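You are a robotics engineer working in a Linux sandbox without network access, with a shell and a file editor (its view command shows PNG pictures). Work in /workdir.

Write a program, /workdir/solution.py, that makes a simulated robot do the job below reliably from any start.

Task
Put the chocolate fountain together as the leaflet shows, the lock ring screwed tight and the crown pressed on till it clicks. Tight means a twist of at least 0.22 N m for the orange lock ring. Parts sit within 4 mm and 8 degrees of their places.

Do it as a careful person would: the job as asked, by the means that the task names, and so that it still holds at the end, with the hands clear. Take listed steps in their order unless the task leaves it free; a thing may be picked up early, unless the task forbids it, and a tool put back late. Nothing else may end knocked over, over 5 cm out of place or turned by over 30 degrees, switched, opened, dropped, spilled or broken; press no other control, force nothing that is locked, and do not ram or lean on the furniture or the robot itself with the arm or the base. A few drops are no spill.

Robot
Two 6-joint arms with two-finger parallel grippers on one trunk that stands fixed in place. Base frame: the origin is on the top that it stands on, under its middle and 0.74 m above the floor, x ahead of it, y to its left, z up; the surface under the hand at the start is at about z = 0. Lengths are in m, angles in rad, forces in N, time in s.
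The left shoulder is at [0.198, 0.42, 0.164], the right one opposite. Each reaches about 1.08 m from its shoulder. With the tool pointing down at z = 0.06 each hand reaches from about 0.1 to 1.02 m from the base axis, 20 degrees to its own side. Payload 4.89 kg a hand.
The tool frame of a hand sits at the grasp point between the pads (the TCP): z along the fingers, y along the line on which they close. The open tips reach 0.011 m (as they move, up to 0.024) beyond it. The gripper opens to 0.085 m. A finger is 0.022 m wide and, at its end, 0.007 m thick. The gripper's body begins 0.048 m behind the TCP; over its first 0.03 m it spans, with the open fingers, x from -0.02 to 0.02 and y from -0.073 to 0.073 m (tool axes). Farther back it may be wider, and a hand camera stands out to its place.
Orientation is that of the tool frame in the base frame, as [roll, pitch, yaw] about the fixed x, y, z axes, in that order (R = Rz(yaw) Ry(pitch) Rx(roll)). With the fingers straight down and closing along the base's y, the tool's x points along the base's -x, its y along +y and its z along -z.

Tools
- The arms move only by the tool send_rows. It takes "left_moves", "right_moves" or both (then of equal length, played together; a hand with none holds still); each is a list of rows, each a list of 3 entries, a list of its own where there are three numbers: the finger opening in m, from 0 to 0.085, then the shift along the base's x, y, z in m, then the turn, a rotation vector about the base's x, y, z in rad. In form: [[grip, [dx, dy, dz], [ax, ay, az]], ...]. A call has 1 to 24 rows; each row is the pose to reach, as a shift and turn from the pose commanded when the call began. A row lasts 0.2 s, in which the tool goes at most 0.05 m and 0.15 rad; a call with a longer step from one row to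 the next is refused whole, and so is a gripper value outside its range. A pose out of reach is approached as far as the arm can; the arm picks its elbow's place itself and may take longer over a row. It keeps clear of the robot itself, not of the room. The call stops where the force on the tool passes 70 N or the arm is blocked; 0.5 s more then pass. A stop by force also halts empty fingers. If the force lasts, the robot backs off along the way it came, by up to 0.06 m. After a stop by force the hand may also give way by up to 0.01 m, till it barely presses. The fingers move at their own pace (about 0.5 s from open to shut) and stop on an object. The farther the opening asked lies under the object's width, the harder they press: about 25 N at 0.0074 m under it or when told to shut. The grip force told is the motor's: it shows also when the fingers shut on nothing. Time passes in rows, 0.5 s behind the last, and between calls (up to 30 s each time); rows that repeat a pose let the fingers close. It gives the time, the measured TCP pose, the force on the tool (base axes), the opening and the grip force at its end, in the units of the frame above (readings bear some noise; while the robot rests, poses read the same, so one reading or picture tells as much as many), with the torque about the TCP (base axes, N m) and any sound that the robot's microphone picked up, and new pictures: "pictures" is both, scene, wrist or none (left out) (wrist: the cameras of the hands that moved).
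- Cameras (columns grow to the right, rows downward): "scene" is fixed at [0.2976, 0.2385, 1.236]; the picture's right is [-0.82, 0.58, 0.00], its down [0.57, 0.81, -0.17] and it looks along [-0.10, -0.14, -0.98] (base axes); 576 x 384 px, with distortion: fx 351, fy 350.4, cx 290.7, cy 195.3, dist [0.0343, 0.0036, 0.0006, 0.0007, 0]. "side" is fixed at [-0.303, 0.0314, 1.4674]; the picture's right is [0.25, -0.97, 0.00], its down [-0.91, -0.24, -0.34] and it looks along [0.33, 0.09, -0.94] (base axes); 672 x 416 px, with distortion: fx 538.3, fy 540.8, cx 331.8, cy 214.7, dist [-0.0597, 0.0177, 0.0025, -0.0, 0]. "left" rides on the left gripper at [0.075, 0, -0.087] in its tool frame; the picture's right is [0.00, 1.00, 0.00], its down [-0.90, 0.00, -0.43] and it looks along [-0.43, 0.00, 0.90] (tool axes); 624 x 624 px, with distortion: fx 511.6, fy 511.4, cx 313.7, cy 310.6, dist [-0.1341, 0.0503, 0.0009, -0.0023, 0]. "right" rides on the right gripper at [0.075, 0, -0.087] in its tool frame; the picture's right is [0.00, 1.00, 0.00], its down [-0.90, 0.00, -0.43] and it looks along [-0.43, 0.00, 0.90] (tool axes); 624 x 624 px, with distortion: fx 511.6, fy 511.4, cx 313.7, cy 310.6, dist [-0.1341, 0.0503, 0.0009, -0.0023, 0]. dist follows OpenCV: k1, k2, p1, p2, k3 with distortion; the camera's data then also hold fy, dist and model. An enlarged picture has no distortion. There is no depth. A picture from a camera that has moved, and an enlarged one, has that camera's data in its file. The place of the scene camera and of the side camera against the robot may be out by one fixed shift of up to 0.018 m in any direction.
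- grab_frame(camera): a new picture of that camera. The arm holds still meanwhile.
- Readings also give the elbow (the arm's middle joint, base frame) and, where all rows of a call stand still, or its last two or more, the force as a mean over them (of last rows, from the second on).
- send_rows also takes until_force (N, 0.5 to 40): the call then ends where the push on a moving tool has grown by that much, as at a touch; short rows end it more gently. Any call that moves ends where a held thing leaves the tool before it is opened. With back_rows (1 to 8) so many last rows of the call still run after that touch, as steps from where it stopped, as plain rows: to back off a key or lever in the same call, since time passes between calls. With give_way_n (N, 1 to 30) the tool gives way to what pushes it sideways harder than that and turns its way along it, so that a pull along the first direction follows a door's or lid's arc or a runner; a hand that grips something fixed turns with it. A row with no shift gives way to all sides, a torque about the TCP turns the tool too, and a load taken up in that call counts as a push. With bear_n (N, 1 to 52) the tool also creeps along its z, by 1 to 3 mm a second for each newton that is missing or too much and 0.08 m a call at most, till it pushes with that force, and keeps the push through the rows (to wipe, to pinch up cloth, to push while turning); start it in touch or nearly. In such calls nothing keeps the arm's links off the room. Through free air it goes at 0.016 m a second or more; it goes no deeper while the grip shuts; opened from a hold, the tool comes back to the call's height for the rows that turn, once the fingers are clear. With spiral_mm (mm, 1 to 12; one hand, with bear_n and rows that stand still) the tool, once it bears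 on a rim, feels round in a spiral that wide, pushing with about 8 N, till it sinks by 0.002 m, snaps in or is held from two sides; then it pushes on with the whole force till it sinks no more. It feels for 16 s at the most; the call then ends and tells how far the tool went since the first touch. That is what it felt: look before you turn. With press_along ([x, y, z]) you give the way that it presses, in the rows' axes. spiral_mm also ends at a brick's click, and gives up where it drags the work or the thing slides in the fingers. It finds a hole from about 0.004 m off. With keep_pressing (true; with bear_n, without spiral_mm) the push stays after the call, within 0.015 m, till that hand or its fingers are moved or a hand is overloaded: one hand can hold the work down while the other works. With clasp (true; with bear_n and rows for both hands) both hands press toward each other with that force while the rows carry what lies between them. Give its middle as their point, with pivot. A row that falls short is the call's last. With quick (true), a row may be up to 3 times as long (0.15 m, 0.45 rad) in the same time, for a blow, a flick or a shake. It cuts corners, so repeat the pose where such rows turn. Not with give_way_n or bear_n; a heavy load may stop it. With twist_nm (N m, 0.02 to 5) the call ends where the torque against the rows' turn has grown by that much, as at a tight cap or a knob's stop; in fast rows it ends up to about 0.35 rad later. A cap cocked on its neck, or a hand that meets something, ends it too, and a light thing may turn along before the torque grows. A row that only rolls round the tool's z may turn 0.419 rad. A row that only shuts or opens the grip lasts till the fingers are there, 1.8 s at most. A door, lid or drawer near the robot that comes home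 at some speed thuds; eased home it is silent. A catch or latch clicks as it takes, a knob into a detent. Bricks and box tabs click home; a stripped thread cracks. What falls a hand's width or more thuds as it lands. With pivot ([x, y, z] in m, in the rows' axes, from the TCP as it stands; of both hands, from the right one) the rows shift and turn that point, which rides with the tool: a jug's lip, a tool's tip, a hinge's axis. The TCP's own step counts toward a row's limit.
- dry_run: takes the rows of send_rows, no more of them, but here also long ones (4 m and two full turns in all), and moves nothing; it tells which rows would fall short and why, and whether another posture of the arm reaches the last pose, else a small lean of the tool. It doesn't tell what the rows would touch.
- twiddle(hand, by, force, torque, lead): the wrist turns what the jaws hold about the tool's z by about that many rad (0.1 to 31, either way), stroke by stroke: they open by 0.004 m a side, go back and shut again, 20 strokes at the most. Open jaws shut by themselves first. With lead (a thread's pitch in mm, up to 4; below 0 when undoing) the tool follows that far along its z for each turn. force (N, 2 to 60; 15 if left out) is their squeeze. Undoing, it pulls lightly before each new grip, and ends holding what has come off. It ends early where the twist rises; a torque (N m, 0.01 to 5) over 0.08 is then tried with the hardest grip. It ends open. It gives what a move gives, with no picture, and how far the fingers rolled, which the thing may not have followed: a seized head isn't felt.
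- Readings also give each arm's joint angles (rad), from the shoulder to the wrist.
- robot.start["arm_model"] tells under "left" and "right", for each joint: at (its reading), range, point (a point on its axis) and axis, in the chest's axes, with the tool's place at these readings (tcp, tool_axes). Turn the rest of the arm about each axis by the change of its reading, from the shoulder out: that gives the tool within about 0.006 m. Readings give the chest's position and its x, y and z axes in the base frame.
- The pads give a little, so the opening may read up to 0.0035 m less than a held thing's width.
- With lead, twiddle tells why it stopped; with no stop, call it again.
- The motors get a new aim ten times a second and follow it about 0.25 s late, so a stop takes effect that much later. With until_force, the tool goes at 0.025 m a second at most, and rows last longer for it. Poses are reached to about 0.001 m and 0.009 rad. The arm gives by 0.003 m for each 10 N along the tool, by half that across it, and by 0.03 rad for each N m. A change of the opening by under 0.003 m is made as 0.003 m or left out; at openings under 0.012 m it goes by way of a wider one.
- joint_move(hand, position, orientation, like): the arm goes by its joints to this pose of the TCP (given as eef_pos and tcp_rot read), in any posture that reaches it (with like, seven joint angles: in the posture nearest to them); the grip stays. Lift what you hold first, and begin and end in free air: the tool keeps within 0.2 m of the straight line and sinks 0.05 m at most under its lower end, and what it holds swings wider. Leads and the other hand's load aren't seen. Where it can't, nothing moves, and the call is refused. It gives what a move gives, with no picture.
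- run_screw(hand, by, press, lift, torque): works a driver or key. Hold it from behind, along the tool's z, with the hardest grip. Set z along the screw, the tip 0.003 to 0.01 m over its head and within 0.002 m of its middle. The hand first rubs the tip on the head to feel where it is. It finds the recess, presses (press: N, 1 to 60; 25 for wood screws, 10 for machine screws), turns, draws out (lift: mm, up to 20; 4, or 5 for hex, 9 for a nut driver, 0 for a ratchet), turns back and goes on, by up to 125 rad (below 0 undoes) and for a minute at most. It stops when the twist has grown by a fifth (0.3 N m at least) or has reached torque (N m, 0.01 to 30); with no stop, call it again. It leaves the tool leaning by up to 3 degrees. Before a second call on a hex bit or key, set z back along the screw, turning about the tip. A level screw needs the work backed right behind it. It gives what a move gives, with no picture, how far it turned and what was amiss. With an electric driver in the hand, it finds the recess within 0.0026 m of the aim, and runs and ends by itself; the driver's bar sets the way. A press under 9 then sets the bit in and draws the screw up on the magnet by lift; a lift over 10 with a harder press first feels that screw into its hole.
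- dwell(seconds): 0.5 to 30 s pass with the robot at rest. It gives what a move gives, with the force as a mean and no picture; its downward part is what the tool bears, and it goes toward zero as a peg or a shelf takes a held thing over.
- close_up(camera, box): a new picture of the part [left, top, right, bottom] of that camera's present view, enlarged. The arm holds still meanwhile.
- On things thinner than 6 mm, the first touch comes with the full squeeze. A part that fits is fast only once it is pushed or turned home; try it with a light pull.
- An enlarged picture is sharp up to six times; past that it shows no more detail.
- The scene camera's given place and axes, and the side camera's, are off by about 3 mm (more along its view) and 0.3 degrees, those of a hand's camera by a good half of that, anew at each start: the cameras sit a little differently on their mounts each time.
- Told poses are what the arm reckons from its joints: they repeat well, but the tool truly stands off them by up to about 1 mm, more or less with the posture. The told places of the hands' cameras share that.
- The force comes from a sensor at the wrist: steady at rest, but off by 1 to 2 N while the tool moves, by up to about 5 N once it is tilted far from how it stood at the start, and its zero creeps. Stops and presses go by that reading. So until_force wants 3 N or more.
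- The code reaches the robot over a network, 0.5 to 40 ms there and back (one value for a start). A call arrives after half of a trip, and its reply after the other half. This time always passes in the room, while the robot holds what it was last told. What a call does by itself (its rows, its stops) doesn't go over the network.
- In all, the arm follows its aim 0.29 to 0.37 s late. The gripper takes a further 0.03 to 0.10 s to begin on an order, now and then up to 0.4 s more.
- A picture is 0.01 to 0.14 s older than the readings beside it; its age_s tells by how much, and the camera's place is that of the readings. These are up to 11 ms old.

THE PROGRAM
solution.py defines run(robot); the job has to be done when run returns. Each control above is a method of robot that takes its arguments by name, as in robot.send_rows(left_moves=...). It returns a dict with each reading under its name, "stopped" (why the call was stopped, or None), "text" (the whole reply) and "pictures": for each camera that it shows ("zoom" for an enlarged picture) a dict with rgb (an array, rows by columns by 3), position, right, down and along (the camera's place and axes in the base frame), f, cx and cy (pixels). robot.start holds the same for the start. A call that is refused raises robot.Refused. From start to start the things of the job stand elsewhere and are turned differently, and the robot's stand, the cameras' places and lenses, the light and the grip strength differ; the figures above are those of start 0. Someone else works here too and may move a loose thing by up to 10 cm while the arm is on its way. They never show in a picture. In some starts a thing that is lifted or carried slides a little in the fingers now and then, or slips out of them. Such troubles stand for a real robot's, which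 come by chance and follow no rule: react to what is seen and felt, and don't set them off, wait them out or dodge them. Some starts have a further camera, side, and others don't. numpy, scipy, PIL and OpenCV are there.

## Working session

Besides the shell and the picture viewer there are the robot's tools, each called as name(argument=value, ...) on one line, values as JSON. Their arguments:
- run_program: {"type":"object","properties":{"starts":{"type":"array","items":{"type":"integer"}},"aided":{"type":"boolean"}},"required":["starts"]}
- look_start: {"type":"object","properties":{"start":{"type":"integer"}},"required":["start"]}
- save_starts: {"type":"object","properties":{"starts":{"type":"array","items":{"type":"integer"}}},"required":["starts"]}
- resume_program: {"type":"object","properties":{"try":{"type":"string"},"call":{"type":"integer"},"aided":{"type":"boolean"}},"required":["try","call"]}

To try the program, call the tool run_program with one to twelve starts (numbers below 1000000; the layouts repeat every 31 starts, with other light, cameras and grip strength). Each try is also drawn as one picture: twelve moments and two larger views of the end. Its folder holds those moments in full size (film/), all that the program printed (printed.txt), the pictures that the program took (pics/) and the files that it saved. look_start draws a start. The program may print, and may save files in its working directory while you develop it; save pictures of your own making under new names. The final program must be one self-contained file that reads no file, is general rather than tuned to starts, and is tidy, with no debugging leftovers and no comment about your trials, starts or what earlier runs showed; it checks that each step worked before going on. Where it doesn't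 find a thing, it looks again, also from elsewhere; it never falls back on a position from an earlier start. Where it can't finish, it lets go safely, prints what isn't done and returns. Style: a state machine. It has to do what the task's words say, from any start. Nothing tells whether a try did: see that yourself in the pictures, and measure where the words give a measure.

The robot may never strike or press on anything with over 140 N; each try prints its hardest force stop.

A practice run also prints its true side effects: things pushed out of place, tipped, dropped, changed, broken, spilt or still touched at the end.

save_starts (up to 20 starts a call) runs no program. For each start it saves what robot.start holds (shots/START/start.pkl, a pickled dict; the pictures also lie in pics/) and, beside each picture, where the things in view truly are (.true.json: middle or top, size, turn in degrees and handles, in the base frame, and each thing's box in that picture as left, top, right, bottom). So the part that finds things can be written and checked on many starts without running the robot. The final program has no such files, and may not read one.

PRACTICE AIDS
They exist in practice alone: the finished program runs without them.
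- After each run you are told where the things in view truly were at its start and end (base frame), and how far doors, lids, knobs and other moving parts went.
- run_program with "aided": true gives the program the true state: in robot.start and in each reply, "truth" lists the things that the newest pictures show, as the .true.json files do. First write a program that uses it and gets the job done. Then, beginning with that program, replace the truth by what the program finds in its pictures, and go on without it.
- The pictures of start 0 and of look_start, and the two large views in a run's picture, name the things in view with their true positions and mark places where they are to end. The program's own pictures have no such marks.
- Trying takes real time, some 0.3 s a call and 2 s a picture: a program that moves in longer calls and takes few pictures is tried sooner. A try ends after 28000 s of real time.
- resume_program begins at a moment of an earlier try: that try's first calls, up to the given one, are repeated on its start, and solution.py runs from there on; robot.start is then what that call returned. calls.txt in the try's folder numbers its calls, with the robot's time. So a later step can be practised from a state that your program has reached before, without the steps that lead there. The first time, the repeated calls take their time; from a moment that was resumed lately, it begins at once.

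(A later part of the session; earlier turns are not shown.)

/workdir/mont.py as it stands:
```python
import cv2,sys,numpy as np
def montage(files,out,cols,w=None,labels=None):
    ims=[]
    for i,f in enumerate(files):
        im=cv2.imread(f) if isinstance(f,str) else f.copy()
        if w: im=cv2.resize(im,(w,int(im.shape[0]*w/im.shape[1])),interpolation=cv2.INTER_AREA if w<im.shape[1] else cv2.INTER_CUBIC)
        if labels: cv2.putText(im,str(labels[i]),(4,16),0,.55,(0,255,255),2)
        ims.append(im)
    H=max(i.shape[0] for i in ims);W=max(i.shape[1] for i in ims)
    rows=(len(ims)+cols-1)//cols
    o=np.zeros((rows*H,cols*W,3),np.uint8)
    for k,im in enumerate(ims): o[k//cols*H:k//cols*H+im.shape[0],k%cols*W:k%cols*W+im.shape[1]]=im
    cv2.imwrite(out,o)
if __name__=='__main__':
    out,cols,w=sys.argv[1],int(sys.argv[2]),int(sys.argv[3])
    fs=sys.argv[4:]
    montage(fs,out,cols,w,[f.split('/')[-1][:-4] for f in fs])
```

```bash
cd /workdir && cat src/80_assembly.py
```

```text
# ------------------------------------------------------------------------------------------- the state machine

THREAD_START = 0.083        # the lock ring's foot rests here before it is screwed down
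THREAD_PITCH_MM = 3.0
TIGHT = 0.35                # N m, well over the twist that the task asks for
HOME_PUSH = 35              # N, more than any push fit takes


class Assembly:
    """The job. Each state is a method that does one step, checks it and returns the next state.

    The main round, once for each part after the survey, and followed by finish:
        choose -> approach -> reach -> grasp -> carry -> align -> insert -> inspect -> choose
    A part that has to be stood up or handed over:     grasp -> set_down -> choose
    A tier that has fallen upside down:                grasp -> set_down -> topple -> search -> choose
    A column that has met the auger in vain:           carry -> set_down -> choose -> inspect (the auger)
    The lock ring:                                     inspect -> tighten (or loosen) -> inspect
    A crown that has not clicked:                      inspect -> press -> inspect
    A setback in any state:                            recover -> carry, set_down, inspect, search or choose
    Too many setbacks:                                 give_up
    """

    SETBACKS = 12           # so many are put up with for each part; having to set it down counts as one

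    def __init__(self, robot):
        self.robot = robot
        self.shop = Workplace(robot)
        self.part, self.arm, self.plan = BASIN, self.shop.arms[0], None
        self.setbacks, self.jams = Counter(), Counter()
        self.last_seen = None               # the pose in which the part was seen or held last
        self.secured = None                 # how the lock ring or the crown has been made fast, once it has
        self.auger_lean = None              # how far the auger's top stands off the axis, till the column meets it

    def run(self):
        state = self.survey
        while state is not None:
            state = self.attempt(state)
            if state is not None and self.setbacks[self.part] > self.SETBACKS:
                state = self.give_up()

    def attempt(self, state):
        """Whatever goes wrong counts as a setback, so that the program never ends with a part in the air."""
        try:
            return state()
        except Exception as setback:
            self.note(setback)
            return self.recover

    def note(self, setback):
        print(f"{self.part.name}: {setback}")
        self.setbacks[self.part] += 1

    @property
    def clicked(self):
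        """Has the crown clicked? From then on it is not to be lifted, for the column would come with it."""
        return self.part is CROWN and any("snap" in arm.sounds for arm in self.shop.arms)

    # Finding and taking a part

    def survey(self):
        """Look over the whole table for the leaflet and for all parts whose places are not known."""
        self.shop.park_both()
        Search(self.shop).run(self.shop.table.work_area, least=4)
        return self.choose

    def choose(self):
        """Pick the next part, the arm and the grip."""
        shop = self.shop
        if len(shop.fitted) == len(LEAFLET_ORDER):
            return self.finish
        self.part = LEAFLET_ORDER[len(shop.fitted)]
        if self.part not in shop.places or BASE not in shop.places:
            return self.survey
        if self.part is COLUMN and self.auger_lean is None and not shop.on_fountain(shop.places[COLUMN]):
            self.part, self.last_seen = shop.fitted.pop(), shop.places[BASE]
            return self.inspect
        for arm in shop.arms:
            arm.sounds = ""
        self.plan = next_plan(shop)
        self.part = self.plan.grip.part
        self.take_over(self.plan.arm)
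        return self.approach

    def take_over(self, arm):
        """Make this arm the working one, with the other out of its way."""
        self.shop.park(self.shop.other(arm))
        self.arm = arm
        if not arm.calibrated:
            calibrate(self.shop, arm)

    def approach(self):
        """Go over the part and measure where it is now."""
        self.arm.grip = self.plan.grip.opening
        self.shop.travel(self.arm, [self.plan.tool.raised(HOVER)])
        self.measure_part(tolerance=0.014)
        return self.reach

    def measure_part(self, tolerance):
        """Look at the part below the hand and aim the grip anew."""
        shop, part, plan = self.shop, self.part, self.plan
        before = self.last_seen = shop.places.pop(part)
        view = shop.look(self.arm)
        match = measure_fitted(shop, view, part) if shop.on_fountain(before) else view.locate_resting(part, before)
        if not match.confirms:
            raise Setback("it is not where it was")
        shop.places[part] = match.pose
        aim = plan.tool
        plan.tool = min(plan.grip.tool_poses(match.pose), key=aim.angle_to)
        if length(plan.tool.p - aim.p) > tolerance:
            raise Setback("it has moved")

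    def reach(self):
        """Lower the open fingers round the part, and see that it is still there."""
        arm, plan = self.arm, self.plan
        arm.move([plan.grip.short_of(plan.tool, gap) for gap in (0.06, 0.032)], 0.5)
        if arm.feel(plan.tool, 0.025, 5):
            self.shop.note_bump(arm)
            raise Setback("the fingers met something on their way down")
        self.measure_part(tolerance=0.004)
        return self.grasp

    def grasp(self):
        """Shut the fingers, see by their opening that they hold the part, and lift it."""
        shop, arm, part, plan = self.shop, self.arm, self.part, self.plan
        arm.set_grip(0.0)
        if abs(arm.opening - plan.grip.width) > plan.grip.tolerance:
            raise Setback(f"the fingers shut to {arm.opening / MM:.0f} mm")
        place = self.last_seen = shop.places.pop(part)
        shop.bumps.clear()
        meant = plan.grip.hold.pose
        missed = arm.pose.inward(plan.tool.outward(meant.p)) - meant.p
        arm.hold = replace(plan.grip.hold, pose=meant.shifted([1, 0, 1] * missed))
        way_up = [arm.pose.shifted(shift) for shift in Chooser(shop, part).lift(place)]
        arm.move(way_up[:1], 0.2)
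        arm.move(way_up[1:], 0.5)
        return self.carry if plan.spot is None else self.set_down

    def check_hold(self):
        """See that the part is still in the hand and, unless the fingers hide it, how it sits there."""
        arm = self.arm
        if not arm.grips(self.plan.grip.width):
            raise Setback("it is not in the hand")
        match = measure_hold(arm)
        if match.edges > 0.4:
            arm.hold.pose = arm.pose.relate(match.pose)

    def let_go(self, top):
        """Open the fingers and rise till they are clear above a height."""
        arm = self.arm
        arm.set_grip(self.plan.grip.opening)
        arm.hold = None
        arm.rise(max(0.06, top + 0.05 - arm.pose.p[2]), 0.4)

    def resting_spot(self):
        """Where the held part can be left: where it stood, or else on a free spot."""
        origin, spots = self.last_seen, Chooser(self.shop, self.part).free_spots(self.part.solid.radius)
        stood_well = origin.stands and abs(origin.p[2] - self.part.floors[0]) < 0.003
        return origin.p if stood_well or not len(spots) else spots[0]

    def set_down(self):
        """Put the part on a free spot, to take it anew from there."""
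        shop, arm, part, spot = self.shop, self.arm, self.part, self.plan.spot
        poses, costs = Chooser(shop, part).put_costs(arm, arm.hold, spot)
        planned = np.array([pose.angle_to(self.plan.put) < 0.13 for pose in poses])
        shop.travel(arm, [pose.raised(HOVER) for pose in arm.handiest(poses, costs - 2 * planned)])
        shop.look(arm)
        self.check_hold()
        high, near, down = (arm.hold.tool_for(spot + height * UP, arm.yaw) for height in (0.04, 0.008, -0.003))
        arm.move([high], 0.4)
        if not arm.feel(near, 0.02, 5):
            arm.feel(down, 0.006, 3)
        self.setbacks[part] += 1
        if arm.hold.by_rim:
            return self.topple
        shop.places[part] = Pose(flat(arm.held_pose.p)) if arm.held_pose.stands else arm.held_pose
        self.let_go(part.solid.height)
        return self.choose

    def topple(self):
        """Let a tier that has been set on its edge fall upright. Where it comes to rest has to be seen."""
        arm = self.arm
        self.last_seen, arm.hold = arm.held_pose, None
        arm.set_grip(self.plan.grip.opening)
        arm.move([shedding(arm.pose)], 0.25)
        arm.rise(HOVER, 0.4)
        return self.search

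    # Fitting it

    def carry(self):
        """Bring the part over the fountain, to where the camera sees most of the fountain past it."""
        shop, arm, part = self.shop, self.arm, self.part
        if part is COLUMN and self.auger_lean is None:
            self.plan.spot = self.resting_spot()
            return self.set_down
        poses, costs = Chooser(shop, part).put_costs(arm, arm.hold)
        rise = part.mouth + 0.02 - part.seat - arm.hold.shortfall()
        solid, place = stacked(shop.fitted).solid, shop.places[BASE]
        for pose in arm.handiest(poses, costs)[:8]:
            above = pose.raised(rise)
            points = place.outward(solid.outline(place.inward(above.carry(arm.mount).p), 16)[0])
            ahead = np.cross(pose.R[:, 1], UP)
            stands = [above.shifted(way * ahead + side * pose.R[:, 1] + lift * UP)
                      for way in np.arange(-0.1, 0.125, 0.01) for side in (0, -0.04, 0.04) for lift in (0, 0.03)]
            shares = shop.visible_shares(arm, stands, points, np.exp((points[:, 2] - solid.height) / 0.04))
            merits = shares + (shares > 0) - [2 * length(stand.p - above.p) for stand in stands]
            path = shop.path(arm, stands[merits.argmax()])
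            if path:
                arm.move(path)
                return self.align
        raise Setback("there is no way to the fountain")

    def align(self):
        """Measure both the part in the hand and the fountain in one picture, so that its errors cancel."""
        view = self.shop.look(self.arm)
        self.check_hold()
        sight_fountain(self.shop, view, self.shop.fitted)
        return self.insert

    def insert(self):
        """Lower the part along the fountain's axis till it sits."""
        shop, arm, part = self.shop, self.arm, self.part
        yaw, axis = arm.yaw, shop.places[BASE].p
        seat = (THREAD_START if part is RING else part.seat) + arm.hold.shortfall()
        entry = axis
        if part is COLUMN:
            entry, self.auger_lean = axis + self.auger_lean, None

        def at(height, over):
            return arm.hold.tool_for(over + height * UP, yaw)

        arm.move([at(max(arm.held_pose.p[2], part.mouth + 0.012), entry), at(part.mouth + 0.008, entry)], 0.3)
        way = [at(part.mouth - 0.012, entry), at(part.mouth - 0.04, axis)] if part is COLUMN else []
        stuck = any(arm.feel(pose, 0.02, 5) for pose in way + [at(seat + 0.005, axis)])
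        slack = {RING: 0.004, CROWN: 0.006}.get(part, 0.009)
        on_rim = slack < arm.held_pose.p[2] - seat < (0.04 if part is COLUMN else np.inf)
        if stuck and on_rim and self.jams[part] and not self.clicked:
            arm.stand(3, bear_n=8, spiral_mm=4, press_along=[0, 0, -1])
            axis = flat(arm.held_pose.p)
            stuck = arm.held_pose.p[2] > seat + 0.006 and arm.feel(at(seat + 0.005, axis), 0.02, 5)
        for depth, force in ((0.004, 12), (0.011, 20)) if part is CROWN else ((0.0012, 4),):
            if not stuck and not self.clicked:
                arm.feel(at(seat - depth, axis), 0.006, force)
        short = arm.held_pose.p[2] - seat
        if short > slack and not self.clicked:
            self.jams[part] += 1
            if self.jams[part] % 2 == 0 and part is not AUGER:
                self.plan.spot = self.resting_spot()        # the next attempt begins with a new grip
            raise Setback(f"it stuck {short / MM:.0f} mm above its seat")
        self.secured = "clicked home" if self.clicked else None
        self.last_seen = arm.held_pose
        self.let_go(max(part.mouth, seat + part.solid.height))
        return self.inspect

    def upright_over_fountain(self, height, opening):
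        """Bring a hand that points straight down over the fountain: the one with more room to turn there."""
        shop = self.shop
        poses = [Pose(shop.places[BASE].p + height * UP, tool_axes(yaw)) for yaw in YAWS]
        offers = []
        for rank, _ in enumerate(shop.berthings()):
            for arm in shop.arms:
                planner = shop.planner(arm, [BASE], opening=opening, other_parked=True)
                joints = arm.kinematics.solve_poses(poses)
                room = np.where(planner.barred(arm.joints, joints), -1.0, planner.clearance(joints))
                merit = np.clip(room, -0.03, 0.01).mean() + 0.002 * (arm is self.arm) - 0.0005 * rank
                goals = [poses[i].raised(0.06) for i in np.argsort(np.abs(joints[:, 5])) if room[i] > 0]
                offers.append((merit, arm, goals, dict(shop.berths)))
        _, arm, goals, shop.berths = max(offers, key=lambda offer: offer[0])
        self.take_over(arm)
        arm.grip = opening
        shop.travel(arm, goals)

    def spin_ring(self, way, torque):
        """Reach round the lock ring and run it down its thread (way 1) or up (way -1), till it resists."""
        shop = self.shop
        grip = Grip.standing(RING, 0.0)
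        self.upright_over_fountain(THREAD_START + grip.tool.p[2], grip.opening)
        arm = self.arm
        ring = measure_fitted(shop, shop.look(arm), RING)
        if not ring.confirms:
            raise Setback("it is not on the neck")
        tool = Pose(shop.places[BASE].p + (ring.pose.p[2] + grip.tool.p[2]) * UP, tool_axes(arm.yaw))
        arm.move([tool.raised(0.02)], 0.4)
        if arm.feel(tool, 0.02, 6):
            raise Setback("the fingers do not get down round it")
        arm.reply = self.robot.twiddle(hand=arm.name, by=20 * way, force=15, torque=torque, lead=THREAD_PITCH_MM * way)

    def twist_ring(self):
        """Turn the ring on in small steps, bearing down so that the base stays put. Tells the twist that it holds."""
        arm = self.arm
        idle, twists = arm.read("moment")[2], [0.0]
        for opening in (RING.grip_width - 0.004, 0.0):
            arm.set_grip(opening)
            for _ in range(12):
                arm.send([Pose(arm.pose.p, turn(-0.02 * UP) @ arm.pose.R)], bear_n=8)
                twists.append(arm.read("moment")[2] - idle)
                if min(twists[-3:]) >= TIGHT:
                    return min(twists[-3:])
        return min(twists[-3:])

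    def tighten(self):
        """Run the lock ring down, lightly at the first attempt, and twist it tight."""
        self.spin_ring(1, TIGHT if self.jams["thread"] else 0.06)
        twist = self.twist_ring()
        self.let_go(RING.mouth)
        if twist < TIGHT:
            self.jams["thread"] += 1
            raise Setback(f"it holds a twist of only {twist:.2f} N m")
        self.secured = f"screwed tight with {twist:.2f} N m"
        return self.inspect

    def loosen(self):
        """Back off a ring that has gone tight above its seat, to start it anew."""
        self.note("it is tight above its seat")
        self.spin_ring(-1, 2.5 * TIGHT)
        self.let_go(RING.mouth)
        self.secured = None
        return self.inspect

    def press(self):
        """Push the crown with the fingertips on its rim, till it clicks or is felt to be home already."""
        opening = 2 * (CROWN.solid.radius - 4.5 * MM)
        height = CROWN.seat + CROWN.solid.height + fingertip(opening)
        self.upright_over_fountain(height, opening)
        arm = self.arm
        sight_fountain(self.shop, self.shop.look(arm), LEAFLET_ORDER)
        tool = Pose(self.shop.places[BASE].p + height * UP, tool_axes(arm.yaw))
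        arm.move([tool.raised(0.015)], 0.3)
        home = any(arm.feel(tool.raised(-depth), 0.008, HOME_PUSH) or self.clicked for depth in (0.004, 0.02))
        arm.move([tool.raised(0.06)], 0.4)
        if not home:
            raise Setback("it was not under the fingertips")
        self.secured = "clicked home" if self.clicked else f"pushed home with {HOME_PUSH} N"
        return self.inspect

    def inspect(self):
        """See from the side whether the part sits in its place."""
        shop, part = self.shop, self.part
        astray = None
        for view in side_views(shop, self.arm, part):
            match = measure_fitted(shop, view, part)
            if not match.confirms:
                continue
            rise = match.pose.p[2] - part.seat
            if part is RING and not self.secured and match.pose.p[2] < THREAD_START + 0.003:
                return self.tighten
            if part is CROWN and not self.secured and match.pose.lean < 0.2:
                return self.press
            if abs(rise) < 0.0035 and match.pose.lean < (0.125 if part is AUGER else 0.08):
                print(f"{part.name}: {self.secured or 'fitted'}, {rise / MM:+.1f} mm from its seat, "
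                      f"leaning by {np.degrees(match.pose.lean):.1f} degrees")
                if part is AUGER:
                    self.auger_lean = flat(match.pose.axis) * part.solid.height
                shop.fitted.append(part)
                self.secured = self.last_seen = None
                return self.choose
            astray = match.pose
        if astray is None:
            self.note("it is not on the fountain")
            return self.search
        if part is RING and self.secured:
            return self.loosen
        if self.clicked:
            raise Setback("it has clicked, but does not look home")
        shop.places[part], self.secured = astray, None
        raise Setback("it does not sit in its place")

    # Setbacks and endings

    def search(self):
        """Look for a part that is missing, first round where it was last."""
        table = self.shop.table
        near = length(table.points - flat(self.last_seen.p)) < 0.14 + self.part.solid.radius
        Search(self.shop).run(near + 0.02 * table.work_area, least=1)
        return self.choose

    def recover(self):
        """Get the hand clear after a setback, and pick the job up again."""
        shop, arm, part = self.shop, self.arm, self.part
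        if arm.hold is not None and arm.grips(self.plan.grip.width) and not self.clicked:
            arm.rise(max(part.mouth + 0.02 - arm.held_pose.p[2], 0.01), 0.3)
            return self.carry if self.plan.spot is None else self.set_down
        if arm.hold is not None:
            self.last_seen, arm.hold = arm.held_pose, None
            shop.fallen.add(part)
        if self.plan is not None:
            arm.set_grip(max(arm.grip, self.plan.grip.opening))
            if self.plan.grip.hold.by_rim and length(arm.pose.p - self.plan.tool.p) < 0.03:
                arm.move([self.plan.grip.short_of(arm.pose, 0.032)], 0.2)
        if arm.pose.p[2] < 0.3:
            arm.rise(HOVER, 0.4)
        if self.setbacks[part] % 3 == 0:
            shop.park_both()                # an arm may be in the way of what keeps failing
        if part in shop.places or BASE not in shop.places or self.last_seen is None:
            return self.choose
        return self.inspect if length(flat(self.last_seen.p - shop.places[BASE].p)) < 0.11 else self.search

    def finish(self):
        """Look at the whole fountain once more, and get the hands clear."""
        shop = self.shop
        whole = any(sight_fountain(shop, view, shop.fitted) for view in side_views(shop, self.arm, MEDIUM_TIER))
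        shop.park_both()
        print("The fountain is put together." if whole else "All parts are on, but the last look does not confirm it.")

    def give_up(self):
        """Put down what is held, get the hands clear, and tell what is not done."""
        for step in (self.recover, self.put_back, self.put_down_here, self.shop.park_both):
            self.attempt(step)
        left = [part.name for part in LEAFLET_ORDER if part not in self.shop.fitted]
        print("Not done: " + (", ".join(left) or "the last look at the fountain"))

    def put_back(self):
        """Set a held part down out of the way."""
        if self.arm.hold is not None:
            self.plan.spot = self.resting_spot()
            self.set_down()

    def put_down_here(self):
        """Lower a part that is still held till it touches, and let go."""
        arm = self.arm
        if arm.hold is not None:
            arm.feel(arm.pose.raised(-arm.held_pose.p[2]), 0.02, 4)
            self.let_go(arm.held_pose.p[2] + self.part.solid.height)


def run(robot):
    Assembly(robot).run()
```

```bash
cd /workdir && ls runs | tail -20 && ls runs/052_start29 runs/052_start29/pics | head -120 && cat cl.sh && cat dev_fault.py && cat dev_log.py
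```

```text
045_start1562
045_start1564
045_start1565
046_start0
046_start13
047_start0
047_start13
048_start13
049_start13
050_start10
050_start13
050_start3
051_start13
051_start3
052_start10
052_start18
052_start19
052_start22
052_start29
052_start5
runs/052_start29:
calls.txt
film
film.png
fits.pkl
log.txt
pics
printed.txt
solution.py

runs/052_start29/pics:
000_left.json
000_left.png
000_right.json
000_right.png
000_scene.json
000_scene.png
000_side.json
000_side.png
005_right.json
005_right.png
009_left.json
009_left.png
012_right.json
012_right.png
015_right.json
015_right.png
018_right.json
018_right.png
020_right.json
020_right.png
028_left.json
028_left.png
031_left.json
031_left.png
034_left.json
034_left.png
037_left.json
037_left.png
040_left.json
040_left.png
043_left.json
043_left.png
051_left.json
051_left.png
064_right.json
064_right.png
066_right.json
066_right.png
068_right.json
068_right.png
071_right.json
071_right.png
078_left.json
078_left.png
081_left.json
081_left.png
087_left.json
087_left.png
097_right.json
097_right.png
100_right.json
100_right.png
106_right.json
106_right.png
115_right.json
115_right.png
119_right.json
119_right.png
122_right.json
122_right.png
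128_right.json
128_right.png
137_right.json
137_right.png
140_right.json
140_right.png
152_right.json
152_right.png
155_right.json
155_right.png
159_right.json
159_right.png
164_right.json
164_right.png
172_right.json
172_right.png
175_right.json
175_right.png
178_right.json
178_right.png
181_right.json
181_right.png
186_right.json
186_right.png
197_right.json
197_right.png
200_right.json
200_right.png
203_right.json
203_right.png
219_right.json
219_right.png
221_right.json
221_right.png
223_right.json
223_right.png
226_right.json
226_right.png
233_right.json
233_right.png
242_right.json
242_right.png
244_right.json
244_right.png
247_right.json
247_right.png
249_left.json
249_left.png
251_right.json
#!/bin/bash
# compact log lines
sed -E 's/ \[-?[0-9.]+,-?[0-9.]+,-?[0-9.]+\] F\[/ F[/; s/M\[[^]]*\]//; s/stopped in row [0-9]+ \((left|right) hand\): the force on the tool changed by as much as was asked.{0,25}/TOUCH/' | cut -c1-${1:-220}


# ======== fault injection (dev only)
_FA = {}
def _once(key):
    if key in _FA.get('todo', ()): _FA['todo'].remove(key); _print('INJECT', key, 'call', _R[0].n); return True
_grasp = Assembly.grasp
def _grasp2(self):
    nxt = _grasp(self); arm, part, rng = self.arm, self.part, _FA['rng']
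    if _once('flip ' + part.name):
        shop = self.shop; here = arm.held_pose.p; ch = Chooser(shop, part)
        spots = ch.free_spots(0.07); spots = spots[np.argsort(length(spots - flat(here)))][:40]
        goals = []
        for _ in range(3000):
            tool = arm.hold.tool_for(np.zeros(3), rng.uniform(0, 6.3)); R = turn(rng.choice([-1, 1]) * rng.uniform(1.85, 2.05) * tool.R[:, 1])
            goals.append(Pose(spots[rng.integers(len(spots))] + (part.solid.radius + rng.uniform(.012, .025) + (.066 - part.solid.radius) * 1.0) * UP, R).carry(tool))
        pl = shop.planner(arm, opening=.08); goals = [g for g, c in zip(goals, pl.clearance_of(goals)) if c > 0.001]; n = [len(goals)]
        goals = [g for g, c in zip(goals, ch.cramp(pl, [g.shifted(-.05 * g.axis) for g in goals], straight_up(.07))) if c < 9] if goals else []; n.append(len(goals))
        goals = [g for g, c in zip(goals, ch.clutter(.08, goals, ORIGIN)) if c < 0.05] if goals else []; n.append(len(goals))
        try: shop.travel(arm, goals[:25])
        except Setback: _print('no way to flip', n, len(spots), np.degrees(arm.pose.lean)); return nxt
        arm.set_grip(self.plan.grip.opening); arm.stand(3); arm.move([arm.pose.shifted(-0.05 * arm.pose.axis + 0.06 * UP)], 0.2); arm.set_grip(0)
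        raise Setback('injected slip')
    if _once('drop ' + part.name):
        shop = self.shop; here = arm.held_pose.p; ch = Chooser(shop, part)
        spots = ch.free_spots(0.05); spot = spots[np.argmin(length(spots - flat(here)))]
        lo, hi = {AUGER: (0.1, 0.3), COLUMN: (0.1, 0.4), CROWN: (0.8, 1.2), RING: (0.9, 1.2)}.get(part, (0, 0.1))
        goals = []
        for _ in range(200):
            tool = arm.hold.tool_for(np.zeros(3), rng.uniform(0, 6.3)); R = turn(rng.choice([-1, 1]) * rng.uniform(lo, hi) * tool.R[:, 1])
            goals.append(Pose(spot + rng.uniform(.06, .14) * UP, R).carry(tool))
        goals = [g for g, c in zip(goals, shop.planner(arm).clearance_of(goals)) if c > 0.01][:10]
        try: shop.travel(arm, goals)
        except Setback: _print('no way to drop'); return nxt
        arm.set_grip(self.plan.grip.opening); arm.stand(3); arm.set_grip(0)
        raise Setback('injected slip')
    return nxt
_grasp2.__name__ = 'grasp'; Assembly.grasp = _grasp2
_gf = grips_for
def grips_for(part, place):
    grips = _gf(part, place)
    return grips[:2] if 'flip ' + part.name in _FA.get('todo', ()) and _FA.get('now') is part else grips
_np = next_plan
def next_plan(shop):
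    _FA['now'] = LEAFLET_ORDER[len(shop.fitted)]; return _np(shop)
_feel = Arm.feel
def _feel2(self, pose, speed, force):
    if force == 12 and 'no click' in _FA.get('todo', ()): return _feel(self, pose.raised(0.004), speed, 3)
    if force == 20 and _once('no click'): return True
    if force == 12 and _once('late click'): return _feel(self, pose.raised(0.002), speed, 3)
    return _feel(self, pose, speed, force)
Arm.feel = _feel2
_insert = Assembly.insert
def _insert2(self):
    if _once('off ' + self.part.name):
        self.shop.places[BASE] = self.shop.places[BASE].shifted(3.5 * MM * circle(7)[_FA['rng'].integers(7)])
    if _once('ram ' + self.part.name):
        self.arm.move([self.arm.pose.raised(-0.2)], 0.15)
    if _once('jam ' + self.part.name):
        self.arm.hold.pose = self.arm.pose.relate(self.arm.held_pose.raised(0.014))
    return _insert(self)
_insert2.__name__ = 'insert'; Assembly.insert = _insert2
_inspect = Assembly.inspect
def _inspect2(self):
    part = self.part; nxt = _inspect(self)
    if part in self.shop.fitted:
        if part is RING and _once('loosen'): self.shop.fitted.pop(); self.secured = True; self.last_seen = self.shop.places[BASE]; return self.loosen
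        if _once('astray ' + part.name):
            self.shop.fitted.pop(); self.shop.places[part] = self.last_seen = self.shop.places[BASE].raised(part.seat); raise Setback('injected astray')
    return nxt
_inspect2.__name__ = 'inspect'; Assembly.inspect = _inspect2
_run2 = run
def run(robot):
    _FA['rng'] = rng = np.random.default_rng(int(robot.start['pictures']['left']['rgb'].sum()))
    _FA['todo'] = FAULTS(rng); _print(_FA['todo']); _run2(robot)


# ======== dev hooks
import time as _time, pickle as _pickle, traceback as _tb
np.set_printoptions(suppress=True)
_LOG = open('log.txt', 'w')
def _log(*a): print(*a, file=_LOG, flush=True)
_print = print
def print(*a, **k):
    _print(*a, **k)
    if not k: _log('PRINT', *a)
_NAMES={'fountain base':'base','fountain basin':'basin','orange lock ring':'lock ring','white auger':'auger','fountain column':'column','large tier':'large tier','medium tier':'medium tier','small tier':'small tier','purple crown':'crown'}
class Logged:
    def __init__(s, robot):
        s._r = robot; s.start = robot.start; s.Refused = robot.Refused; s.n = 0; s.truth = {}; s.t = 0
    def __getattr__(s, name):
        f = getattr(s._r, name)
        def call(**kw):
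            o = f(**kw); s.n += 1; s.t = o.get('time', s.t)
            h = kw.get('hand') or ('left' if 'left_moves' in kw else 'right')
            rows = kw.get(h + '_moves')
            odd = {k: v for k, v in o.items() if k not in ('text', 'pictures', 'truth', 'time', 'stopped') and not k.startswith(('left_', 'right_', 'chest', 'stopped')) and 'joints allow' not in k and 'hardest press' not in k}
            opts = {k: v for k, v in kw.items() if not k.endswith('_moves')}
            line = f"  {s.n} t={o.get('time')} {'' if rows else name} {h[0]}{len(rows) if rows else ''} {[round(rows[-1][0]*1000), [round(x*1000,1) for x in rows[-1][1]]] if rows else ''} {opts or ''}"
            if h + '_eef_pos' in o:
                line += f" -> {[round(x*1000,1) for x in o[h+'_eef_pos']]} {o[h+'_tcp_rot']} F{o[h+'_ft_force']} M{o[h+'_moment']} w{o[h+'_grip_width']} g{o[h+'_grip_force']}"
            _log(line.replace(', ', ','), str(o.get('stopped') or '')[:110], odd or '')
            if any('lean' in k or 'ram' in k for k in odd): _print('!!', s.n, odd)
            if any('reach' in k or 'short' in k or 'lean' in k for k in odd): _log('   !!', s.n, odd, o.get(h + '_joint angles'))
            if o.get('truth') and o.get('pictures'): s.truth = {_NAMES.get(t['name'], t['name']): t for t in o['truth']}
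            return o
        return call
_R = [None]; _FITS = []
def _wrap_state(name):
    f = getattr(Assembly, name)
    def g(self):
        c0 = _time.process_time()
        extra = ''
        if name == 'approach': extra = f"{self.plan.arm.name} tilt {np.degrees(np.arctan2(self.plan.grip.tool.axis[0], -self.plan.grip.tool.axis[2])):.0f} gap {self.plan.grip.gap} at {self.plan.tool.p.round(3)} spot {self.plan.spot}"
        _log(f'== {name} {self.part.name} t={_R[0].t} call={_R[0].n} cpu={c0:.0f}', extra)
        return f(self)
    g.__name__ = name
    setattr(Assembly, name, g)
for _n in 'survey choose approach reach grasp set_down carry align insert tighten press inspect recover finish give_up search loosen topple'.split():
    if hasattr(Assembly, _n): _wrap_state(_n)
def _logfit(who, self, solid, colour, m, ref):
    name = next((p.name for p in LEAFLET_ORDER if p.solid is solid), 'fountain')
    mid = m.pose.outward(solid.height / 2 * UP); t = _R[0].truth.get('base' if name == 'fountain' else name)
    err = '' if t is None else f"true_err {(((m.pose.p if name == 'fountain' else mid) - np.array(t['centre']) * [1, 1, name != 'fountain']) * 1000).round(1)} tilt {t['tilt']}"
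    _log(f"   fit#{len(_FITS)} {who} {name} e={m.edges:.2f} c={m.colour:.2f} d={m.doubt * 1000:.2f} p={(m.pose.p * 1000).round(1)} moved={((m.pose.p - ref.p) * 1000).round(1)} lean={np.degrees(m.pose.lean):.1f}", err)
    _FITS.append(dict(who=who, name=name, profiles=solid.profiles, colour=colour, pose=(m.pose.p, m.pose.R), first=(ref.p, ref.R), camera=(self.camera.p, self.camera.R),
        lens=dict(f=self.lens.focal[0], fy=self.lens.focal[1], cx=self.lens.centre[0], cy=self.lens.centre[1], dist=self.lens.distortion),
        jpg=cv2.imencode('.jpg', self.rgb, [cv2.IMWRITE_JPEG_QUALITY, 97])[1], clear=np.packbits(self.clear), truth=t, call=_R[0].n))
    return m
_lr = View.locate_resting
def _lr2(self, part, pose):
    import sys
    m = _lr(self, part, pose)
    if 'collect' in (sys._getframe(1).f_code.co_name, sys._getframe(2).f_code.co_name): return m
    return _logfit('locate_resting', self, part.solid, part.colour, m, pose)
View.locate_resting = _lr2
_mh = measure_hold
def measure_hold(arm): return _logfit('measure_hold', arm.view(arm.unshaded()), arm.hold.part.solid, arm.hold.part.colour, _mh(arm), arm.held_pose)
_mf = measure_fitted
def measure_fitted(shop, view, part):
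    ref = shop.places[BASE].raised(part.seat); return _logfit('measure_fitted', view, part.solid, part.colour, _mf(shop, view, part), ref)
_mfo = match_fountain
def match_fountain(shop, view, parts, shifts):
    ref = shop.places[BASE]; f = stacked(parts); return _logfit('match_fountain', view, f.solid, f.colour, _mfo(shop, view, parts, shifts), ref)
_run_search = Search.run
def _run_search2(self, *a, **k):
    try: _run_search(self, *a, **k)
    finally: _log('   places', {p.name: (q.p * 1000).round().astype(int).tolist() for p, q in self.shop.places.items()}, 'leaflet', self.shop.leaflet and (self.shop.leaflet.p.round(2), self.shop.leaflet.R[:2, 0].round(2)), 'bounds', self.shop.bounds.round(2).tolist())
Search.run = _run_search2
_cal = calibrate
def calibrate(shop, arm):
    m0 = arm.mount; _cal(shop, arm); d = m0.relate(arm.mount)
    _log('   calibrated', arm.name, (d.p * 1000).round(2), (rotvec_of(d.R) * 1000).round(1), (arm.mount.p * 1000).round(1), 'base', (shop.places[BASE].p * 1000).round(1))
_run = run
def run(robot):
    _R[0] = Logged(robot)
    try: _run(_R[0])
    except Exception: _log(_tb.format_exc()); raise
    finally:
        _log(f'== end t={_R[0].t} calls={_R[0].n} cpu={_time.process_time():.0f}'); _pickle.dump(_FITS, open('fits.pkl', 'wb'))
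```

```bash
cd /workdir && awk '/call=17[0-9]|call=18[0-9]/{f=1} f' runs/052_start29/log.txt | ./cl.sh 200 | head -90
```

```text
== grasp large tier t=550.1 call=170 cpu=148 
  171 t=551.7  r2 [0,[0.0,0.0,0.0]]  -> [180.6,-60.7,48.7] F[0.1,-0.3,4.0]  w0.0459 g40.8  
  172 t=553.8  r7 [0,[0.0,0.0,35.0]]  -> [179.5,-60.6,82.9] F[-0.1,0.7,-0.9]  w0.0459 g40.5  
  173 t=555.4  r5 [0,[1.1,-0.1,50.8]]  -> [180.7,-61.1,134.2] F[0.0,-0.3,-0.8]  w0.0459 g40.4  
  174 t=560.0  r17 [0,[233.5,-22.4,139.2]]  -> [414.6,-83.1,273.0] F[-0.6,-0.8,0.6]  w0.0459 g40.5  
  175 t=564.1  r17 [0,[110.1,-108.8,-189.5]]  -> [524.4,-191.8,83.2] F[0.5,-1.8,0.0]  w0.0459 g40.3  
  176 t=565.3  r2 [70,[0.0,0.0,0.0]]  -> [524.4,-191.8,83.3] F[0.7,-1.8,1.2]  w0.0699 g0.0  
  177 t=566.6  r3 [70,[0.0,0.0,0.0]]  -> [524.4,-191.9,83.3] F[0.5,-1.7,1.4]  w0.0699 g0.1  
  178 t=569.8  r13 [70,[-24.3,-40.3,76.9]]  -> [500.0,-232.0,160.9] F[0.8,-1.9,0.7]  w0.0699 g0.1  
  179 t=571.2  r2 [0,[0.0,0.0,0.0]]  -> [500.0,-232.0,160.9] F[0.6,-2.0,0.6]  w0.0 g29.2  
PRINT large tier: injected slip
== recover large tier t=571.2 call=179 cpu=149 
  180 t=572.7  r2 [70,[0.0,0.0,0.0]]  -> [500.0,-232.0,160.8] F[0.8,-2.1,0.7]  w0.0696 g0.1  
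  181 t=574.7  r7 [70,[0.0,0.0,85.0]]  -> [500.3,-231.8,245.6] F[0.5,-2.1,0.6]  w0.0696 g0.0  
== search large tier t=574.7 call=181 cpu=149 
  182 t=578.5  r13 [70,[4.9,42.2,184.4]]  -> [505.5,-190.2,429.9] F[0.1,-0.9,0.3]  w0.0696 g0.1  
  183 t=581.7  r13 [70,[7.2,58.0,29.2]]  -> [512.5,-131.5,459.6] F[1.5,0.7,-0.9]  w0.0696 g0.1  
  184 t=582.6  r1 [70,[0.0,0.0,0.0]] {'pictures': 'wrist'} -> [512.6,-131.7,459.4] F[1.3,0.7,-0.8]  w0.0696 g0.0  
  185 t=586.9  r12 [70,[63.8,-62.4,-210.1]]  -> [576.3,-194.7,248.8] F[0.8,1.0,0.1]  w0.0696 g0.1  
  186 t=587.7  r1 [70,[0.0,0.0,0.0]] {'pictures': 'wrist'} -> [576.3,-194.7,249.1] F[0.6,1.1,0.1]  w0.0696 g0.0  
   fit#48 locate_resting large tier e=0.83 c=0.96 d=0.27 p=[ 549.5 -149.5   36.2] moved=[-0.7 -0.2  0.1] lean=180.0 true_err [-0.5 -0.5  0.2] tilt 180
   fit#49 locate_resting large tier e=0.31 c=0.36 d=0.36 p=[ 551.1 -151.6    0. ] moved=[ 1.  -2.2  0. ] lean=0.0 true_err [ 1.1 -2.6  0. ] tilt 180
   fit#50 locate_resting large tier e=0.83 c=0.96 d=0.27 p=[ 549.5 -149.5   36.2] moved=[-0.7 -0.2  0.2] lean=180.0 true_err [-0.5 -0.5  0.2] tilt 180
   places {'medium tier': [361, -262, 0], 'small tier': [184, -299, 0], 'crown': [452, 247, 0], 'base': [74, 171, 0], 'large tier': [549, -150, 36]} leaflet (array([0.55, 0.19, 0.  ]), array([ 1.  , -
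== choose large tier t=587.7 call=186 cpu=151 
== approach large tier t=587.7 call=186 cpu=154 right tilt -137 gap 0.012 at [ 0.482 -0.168  0.041] spot [0.35 0.05 0.  ]
  187 t=594.2  r12 [28,[-94.5,27.0,-123.4]]  -> [481.3,-168.0,126.3] F[1.2,0.4,0.2]  w0.0279 g0.0  
  188 t=595.0  r1 [28,[0.0,0.0,0.0]] {'pictures': 'wrist'} -> [481.3,-168.0,126.2] F[1.3,0.2,0.2]  w0.0279 g0.0  
   fit#51 locate_resting large tier e=0.60 c=0.94 d=0.23 p=[ 549.2 -149.5   36.2] moved=[-0.2 -0.   0. ] lean=180.0 true_err [-0.8 -0.5  0.2] tilt 180
== reach large tier t=595.0 call=188 cpu=154 
  189 t=597.3  r7 [28,[-20.9,-5.3,-62.2]]  -> [460.8,-172.5,63.5] F[1.0,-0.1,0.4]  w0.0279 g0.1  
  190 t=599.7  r9 [28,[20.8,4.8,-22.8]] {'until_force': 5} -> [481.3,-168.0,40.7] F[1.2,-0.7,0.1]  w0.0279 g0.1  
  191 t=600.6  r1 [28,[0.0,0.0,0.0]] {'pictures': 'wrist'} -> [481.2,-167.9,40.7] F[1.1,-0.8,0.1]  w0.0279 g0.1  
   fit#52 locate_resting large tier e=0.57 c=0.89 d=0.18 p=[ 548.6 -149.6   36.1] moved=[-0.6 -0.  -0.1] lean=180.0 true_err [-1.4 -0.6  0.1] tilt 180
== grasp large tier t=600.6 call=191 cpu=155 
  192 t=602.2  r2 [0,[0.0,0.0,0.0]]  -> [481.5,-167.9,41.2] F[2.3,-0.3,2.8]  w0.0045 g38.1  
  193 t=604.2  r7 [0,[0.0,0.0,35.0]]  -> [481.4,-167.6,75.6] F[0.8,-0.2,-1.1]  w0.0039 g37.6  
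  194 t=605.9  r5 [0,[0.1,-0.3,50.6]]  -> [482.0,-168.2,126.0] F[1.1,-0.6,-1.2]  w0.0039 g36.8  
== set_down large tier t=605.9 call=194 cpu=155 
  195 t=610.1  r17 [0,[-46.6,111.0,183.0]]  -> [435.0,-56.8,309.1] F[0.2,-0.8,-0.7]  w0.0039 g37.1  
  196 t=614.1  r17 [0,[-85.3,71.6,-103.8]]  -> [349.6,14.1,205.2] F[0.1,-2.4,0.4]  w0.0039 g37.6  
  197 t=615.0  r1 [0,[0.0,0.0,0.0]] {'pictures': 'wrist'} -> [349.5,14.2,205.1] F[0.0,-2.6,0.4]  w0.0039 g37.0  
   fit#53 measure_hold large tier e=0.14 c=0.21 d=0.39 p=[349.8  49.3 144. ] moved=[-0.1 -0.   0. ] lean=64.0 true_err [-0.2 -3.5 -4.1] tilt 60
  198 t=617.2  r5 [0,[0.1,0.6,-44.8]]  -> [349.9,14.8,161.1] F[-0.1,-1.6,1.2]  w0.0039 g36.6  
  199 t=620.0  r11 [0,[-0.3,0.0,-32.8]] {'until_force': 5} -> [349.6,15.3,127.7] F[-0.4,-2.4,0.8]  w0.0039 g37.3  
  200 t=622.9  r11 [0,[0.0,-0.5,-10.4]] {'until_force': 3} -> [349.8,14.7,117.5] F[-0.2,-1.7,0.8]  w0.0039 g37.0  
== topple large tier t=622.9 call=200 cpu=155 
  201 t=624.1  r2 [28,[0.0,0.0,0.0]]  -> [349.8,14.7,117.5] F[-0.1,-2.3,1.8]  w0.0279 g0.0  
  202 t=627.7  r15 [28,[-0.1,-30.0,0.0]]  -> [349.5,-15.1,117.5] F[-0.1,-0.7,0.4]  w0.0279 g0.1  
  203 t=631.4  r15 [28,[0.2,-30.2,0.0]]  -> [349.9,-45.1,117.4] F[-0.2,0.4,0.1]  w0.0279 g0.0  
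  204 t=633.4  r7 [28,[0.0,0.0,85.0]]  -> [349.5,-45.7,202.6] F[-0.2,0.4,-0.1]  w0.0279 g0.0  
== search large tier t=633.4 call=204 cpu=155 
  205 t=637.6  r15 [28,[-25.3,-35.6,246.9]]  -> [324.9,-81.4,449.5] F[1.1,1.4,-0.8]  w0.0279 g0.0  
  206 t=638.4  r1 [28,[0.0,0.0,0.0]] {'pictures': 'wrist'} -> [324.9,-81.2,449.3] F[1.0,1.3,-0.8]  w0.0279 g0.0  
  207 t=642.1  r10 [28,[-11.9,63.6,-203.7]]  -> [312.7,-17.9,245.8] F[1.2,1.0,0.2]  w0.0279 g0.0  
  208 t=642.9  r1 [28,[0.0,0.0,0.0]] {'pictures': 'wrist'} -> [312.7,-17.6,245.7] F[1.4,0.7,0.0]  w0.0279 g0.1  
   fit#54 locate_resting large tier e=0.34 c=0.51 d=0.37 p=[343.   29.9   0. ] moved=[4.5 2.5 0. ] lean=0.0 true_err [  6.    3.9 -15. ] tilt 14
   fit#55 locate_resting large tier e=0.34 c=0.51 d=0.37 p=[343.   29.9   0. ] moved=[4.5 2.5 0. ] lean=0.0 true_err [  6.    3.9 -15. ] tilt 14
   fit#56 locate_resting large tier e=0.24 c=0.55 d=0.38 p=[335.4  19.3  36. ] moved=[-3.2 -8.1 -0. ] lean=180.0 true_err [ -1.6  -6.7 -15. ] tilt 14
  209 t=648.0  r18 [28,[-100.0,50.4,213.4]]  -> [212.5,32.4,458.7] F[1.5,0.9,-0.6]  w0.0279 g0.0  
  210 t=648.8  r1 [28,[0.0,0.0,0.0]] {'pictures': 'wrist'} -> [212.6,32.3,458.7] F[1.8,0.8,-0.7]  w0.0279 g0.1  
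  211 t=652.2  l7 [72,[1.9,-129.6,53.1]]  -> [436.0,527.8,461.9] F[-0.6,-0.5,0.2]  w0.072 g0.0  
  212 t=653.0  l1 [72,[0.0,0.0,0.0]] {'pictures': 'wrist'} -> [435.9,527.8,461.7] F[-0.6,-0.5,0.2]  w0.072 g0.0  
  213 t=657.1  r11 [28,[294.9,-201.9,-9.2]]  -> [507.2,-169.2,450.1] F[1.2,0.7,0.0]  w0.0279 g0.2  
  214 t=657.9  r1 [28,[0.0,0.0,0.0]] {'pictures': 'wrist'} -> [507.4,-169.4,449.9] F[1.5,0.7,-0.3]  w0.0279 g0.1  
  215 t=662.0  r13 [28,[-127.8,203.7,-204.3]]  -> [379.6,34.4,245.1] F[1.2,0.9,0.3]  w0.0279 g0.1  
  216 t=662.9  r1 [28,[0.0,0.0,0.0]] {'pictures': 'wrist'} -> [379.9,34.0,245.2] F[1.9,1.1,0.4]  w0.0279 g0.1  
   fit#57 locate_resting large tier e=0.37 c=0.55 d=0.34 p=[332.   25.8   0. ] moved=[ 4.2 -8.2  0. ] lean=0.0 true_err [ -5.   -0.2 -15. ] tilt 14
   fit#58 locate_resting large tier e=0.37 c=0.55 d=0.34 p=[332.   25.8   0. ] moved=[ 4.2 -8.2  0. ] lean=0.0 true_err [ -5.   -0.2 -15. ] tilt 14
   fit#59 locate_resting large tier e=0.25 c=0.54 d=0.36 p=[341.7  26.8  36. ] moved=[13.9 -7.1 -0. ] lean=180.0 true_err [  4.7   0.8 -15. ] tilt 14
  217 t=666.1  r8 [28,[-22.4,-38.6,204.3]]  -> [357.5,-3.9,449.8] F[1.3,1.5,0.1]  w0.0279 g0.1  
  218 t=666.9  r1 [28,[0.0,0.0,0.0]] {'pictures': 'wrist'} -> [357.1,-3.9,449.7] F[1.1,1.6,0.0]  w0.0279 g0.0  
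  219 t=670.9  r10 [28,[5.6,201.7,9.4]]  -> [362.5,197.5,459.5] F[2.1,0.9,-0.8]  w0.0279 g0.1  
  220 t=671.7  r1 [28,[0.0,0.0,0.0]] {'pictures': 'wrist'} -> [362.6,197.3,459.7] F[2.1,0.9,-0.8]  w0.0279 g0.0  
  221 t=675.0  r7 [28,[113.7,-113.1,-10.2]]  -> [476.6,83.7,449.2] F[1.2,1.1,0.2]  w0.0279 g0.1  
  222 t=675.9  r1 [28,[0.0,0.0,0.0]] {'pictures': 'wrist'} -> [476.4,83.9,449.2] F[1.1,1.2,0.4]  w0.0279 g0.1  
  223 t=680.4  r14 [28,[-69.6,-66.5,-200.0]]  -> [407.2,18.0,249.2] F[1.0,1.3,0.6]  w0.0279 g0.1  
  224 t=681.2  r1 [28,[0.0,0.0,0.0]] {'pictures': 'wrist'} -> [407.1,17.9,249.2] F[1.0,1.3,0.6]  w0.0279 g0.2  
   fit#60 locate_resting large tier e=0.27 c=0.60 d=0.37 p=[358.1  15.9  36. ] moved=[ 3.1 -1.1 -0. ] lean=180.0 true_err [ 21.1 -10.1 -15. ] tilt 14
   fit#61 locate_resting large tier e=0.27 c=0.30 d=0.40 p=[344.2  25.3   0. ] moved=[-10.8   8.3   0. ] lean=0.0 true_err [  7.2  -0.7 -15. ] tilt 14
   fit#62 locate_resting large tier e=0.27 c=0.60 d=0.37 p=[358.1  15.9  36. ] moved=[ 3.1 -1.1 -0. ] lean=180.0 true_err [ 21.1 -10.1 -15. ] tilt 14
  225 t=685.7  r15 [28,[-194.9,104.8,209.9]]  -> [211.9,123.1,458.9] F[1.1,0.6,0.5]  w0.0279 g0.0  
  226 t=686.5  r1 [28,[0.0,0.0,0.0]] {'pictures': 'wrist'} -> [212.1,123.1,459.3] F[1.3,0.5,0.6]  w0.0279 g0.0  
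  227 t=691.6  r16 [28,[114.2,-203.9,-9.8]]  -> [325.9,-81.2,449.5] F[1.1,1.5,0.3]  w0.0279 g0.0  
  228 t=692.4  r1 [28,[0.0,0.0,0.0]] {'pictures': 'wrist'} -> [325.9,-81.1,449.4] F[1.0,1.6,0.5]  w0.0279 g0.0  
  229 t=695.6  r6 [28,[0.4,-164.7,0.1]]  -> [326.7,-245.3,449.3] F[1.6,1.5,0.4]  w0.0279 g0.0  
  230 t=696.4  r1 [28,[0.0,0.0,0.0]] {'pictures': 'wrist'} -> [326.7,-245.1,449.3] F[1.5,1.4,0.1]  w0.0279 g0.0  
  231 t=700.4  r13 [28,[65.5,219.0,-200.1]]  -> [392.4,-26.3,249.6] F[0.9,1.4,0.5]  w0.0279 g0.1  
  232 t=701.3  r1 [28,[0.0,0.0,0.0]] {'pictures': 'wrist'} -> [392.4,-26.5,249.7] F[0.9,1.1,0.7]  w0.0279 g0.1  
   fit#63 locate_resting large tier e=0.27 c=0.59 d=0.40 p=[355.8   6.7  36. ] moved=[ 8.7  7.3 -0. ] lean=180.0 true_err [ 18.8 -19.3 -15. ] tilt 14
```

```bash
cd /workdir && python3 mont.py m.png 3 500 runs/052_start29/pics/{178,181,186,197,200,203}_right.png; cat runs/052_start29/printed.txt | head -30
```

```text
['flip large tier', 'flip medium tier', 'flip small tier']
basin: the right arm finds no way
basin: fitted, -0.4 mm from its seat, leaning by 0.2 degrees
lock ring: screwed tight with 0.37 N m, -0.7 mm from its seat, leaning by 0.6 degrees
auger: fitted, -0.2 mm from its seat, leaning by 5.6 degrees
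column: fitted, +0.0 mm from its seat, leaning by 0.3 degrees
INJECT flip large tier call 173
large tier: injected slip
large tier: can't find the large tier
large tier: can't find the large tier
large tier: no camera gets to where it is needed
large tier: can't find the large tier
large tier: can't find the large tier
large tier: can't find the large tier
large tier: can't find the large tier
large tier: can't find the large tier
large tier: no camera gets to where it is needed
large tier: can't find the large tier
large tier: can't find the large tier
Not done: large tier, medium tier, small tier, crown
```

View /workdir/m.png

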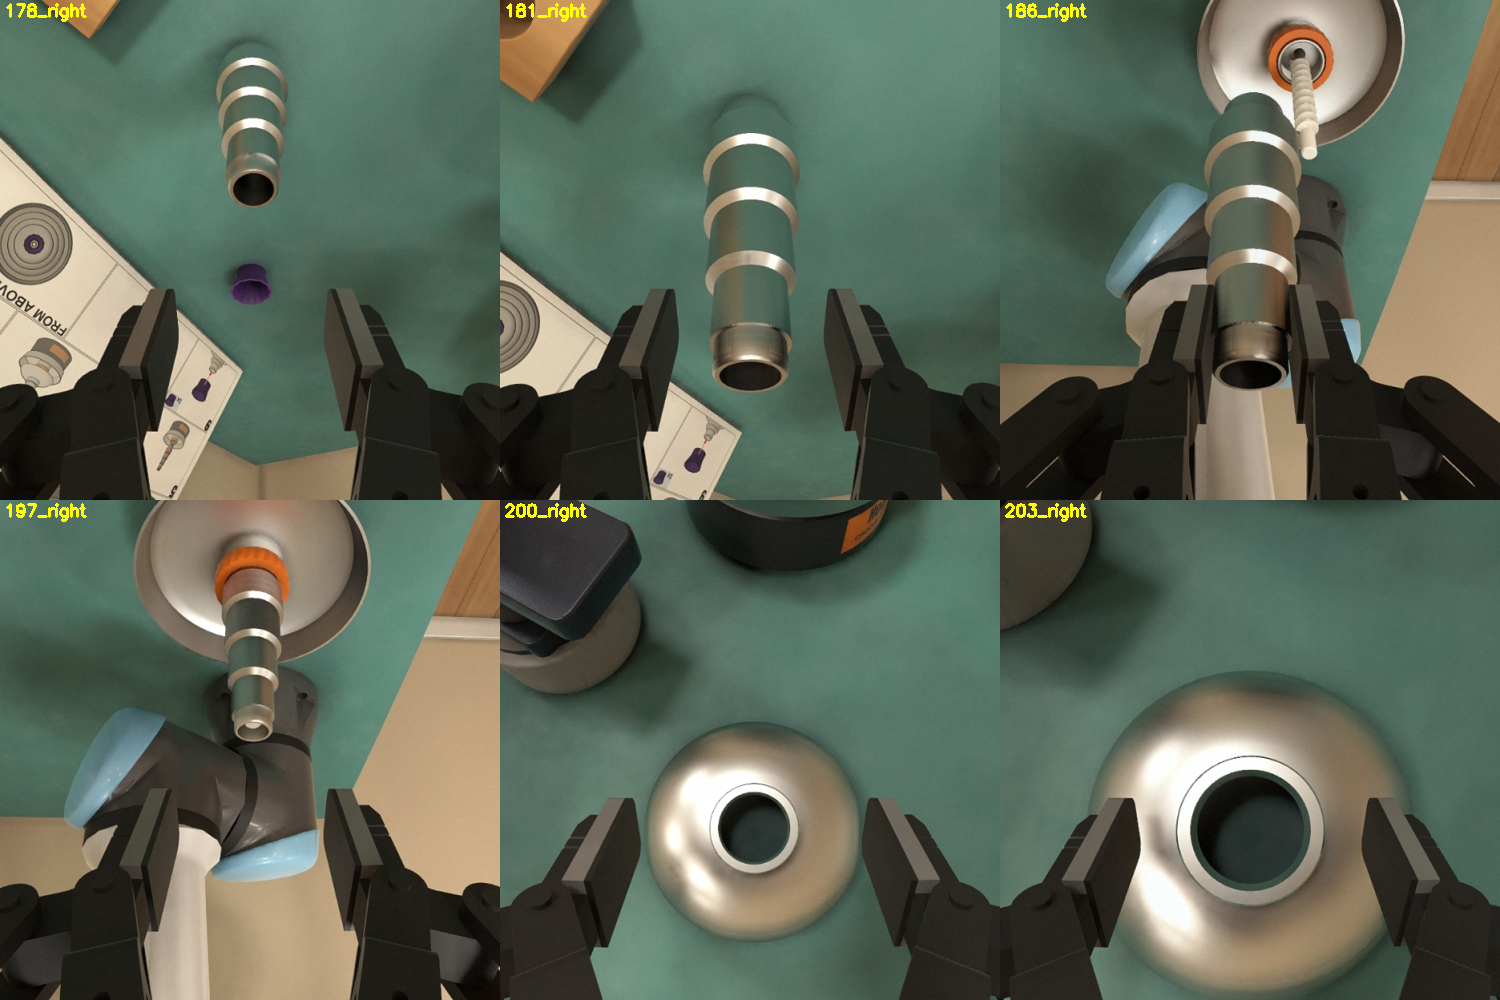

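```bash
cd /workdir && ls runs/052_start29/pics | grep png | sed -n 50,75p | tr '\n' ' '; python3 mont.py m.png 3 500 runs/052_start29/pics/{221,226,233,242,244,247}_right.png
```

```text
233_right.png 242_right.png 244_right.png 247_right.png 249_left.png 251_right.png 253_right.png 255_right.png 257_right.png 259_right.png 261_right.png 264_right.png 266_right.png 268_right.png 270_right.png 277_right.png 280_right.png 282_right.png 284_left.png 286_right.png 288_right.png 290_right.png 292_right.png 294_right.png 296_right.png 299_right.png 
```

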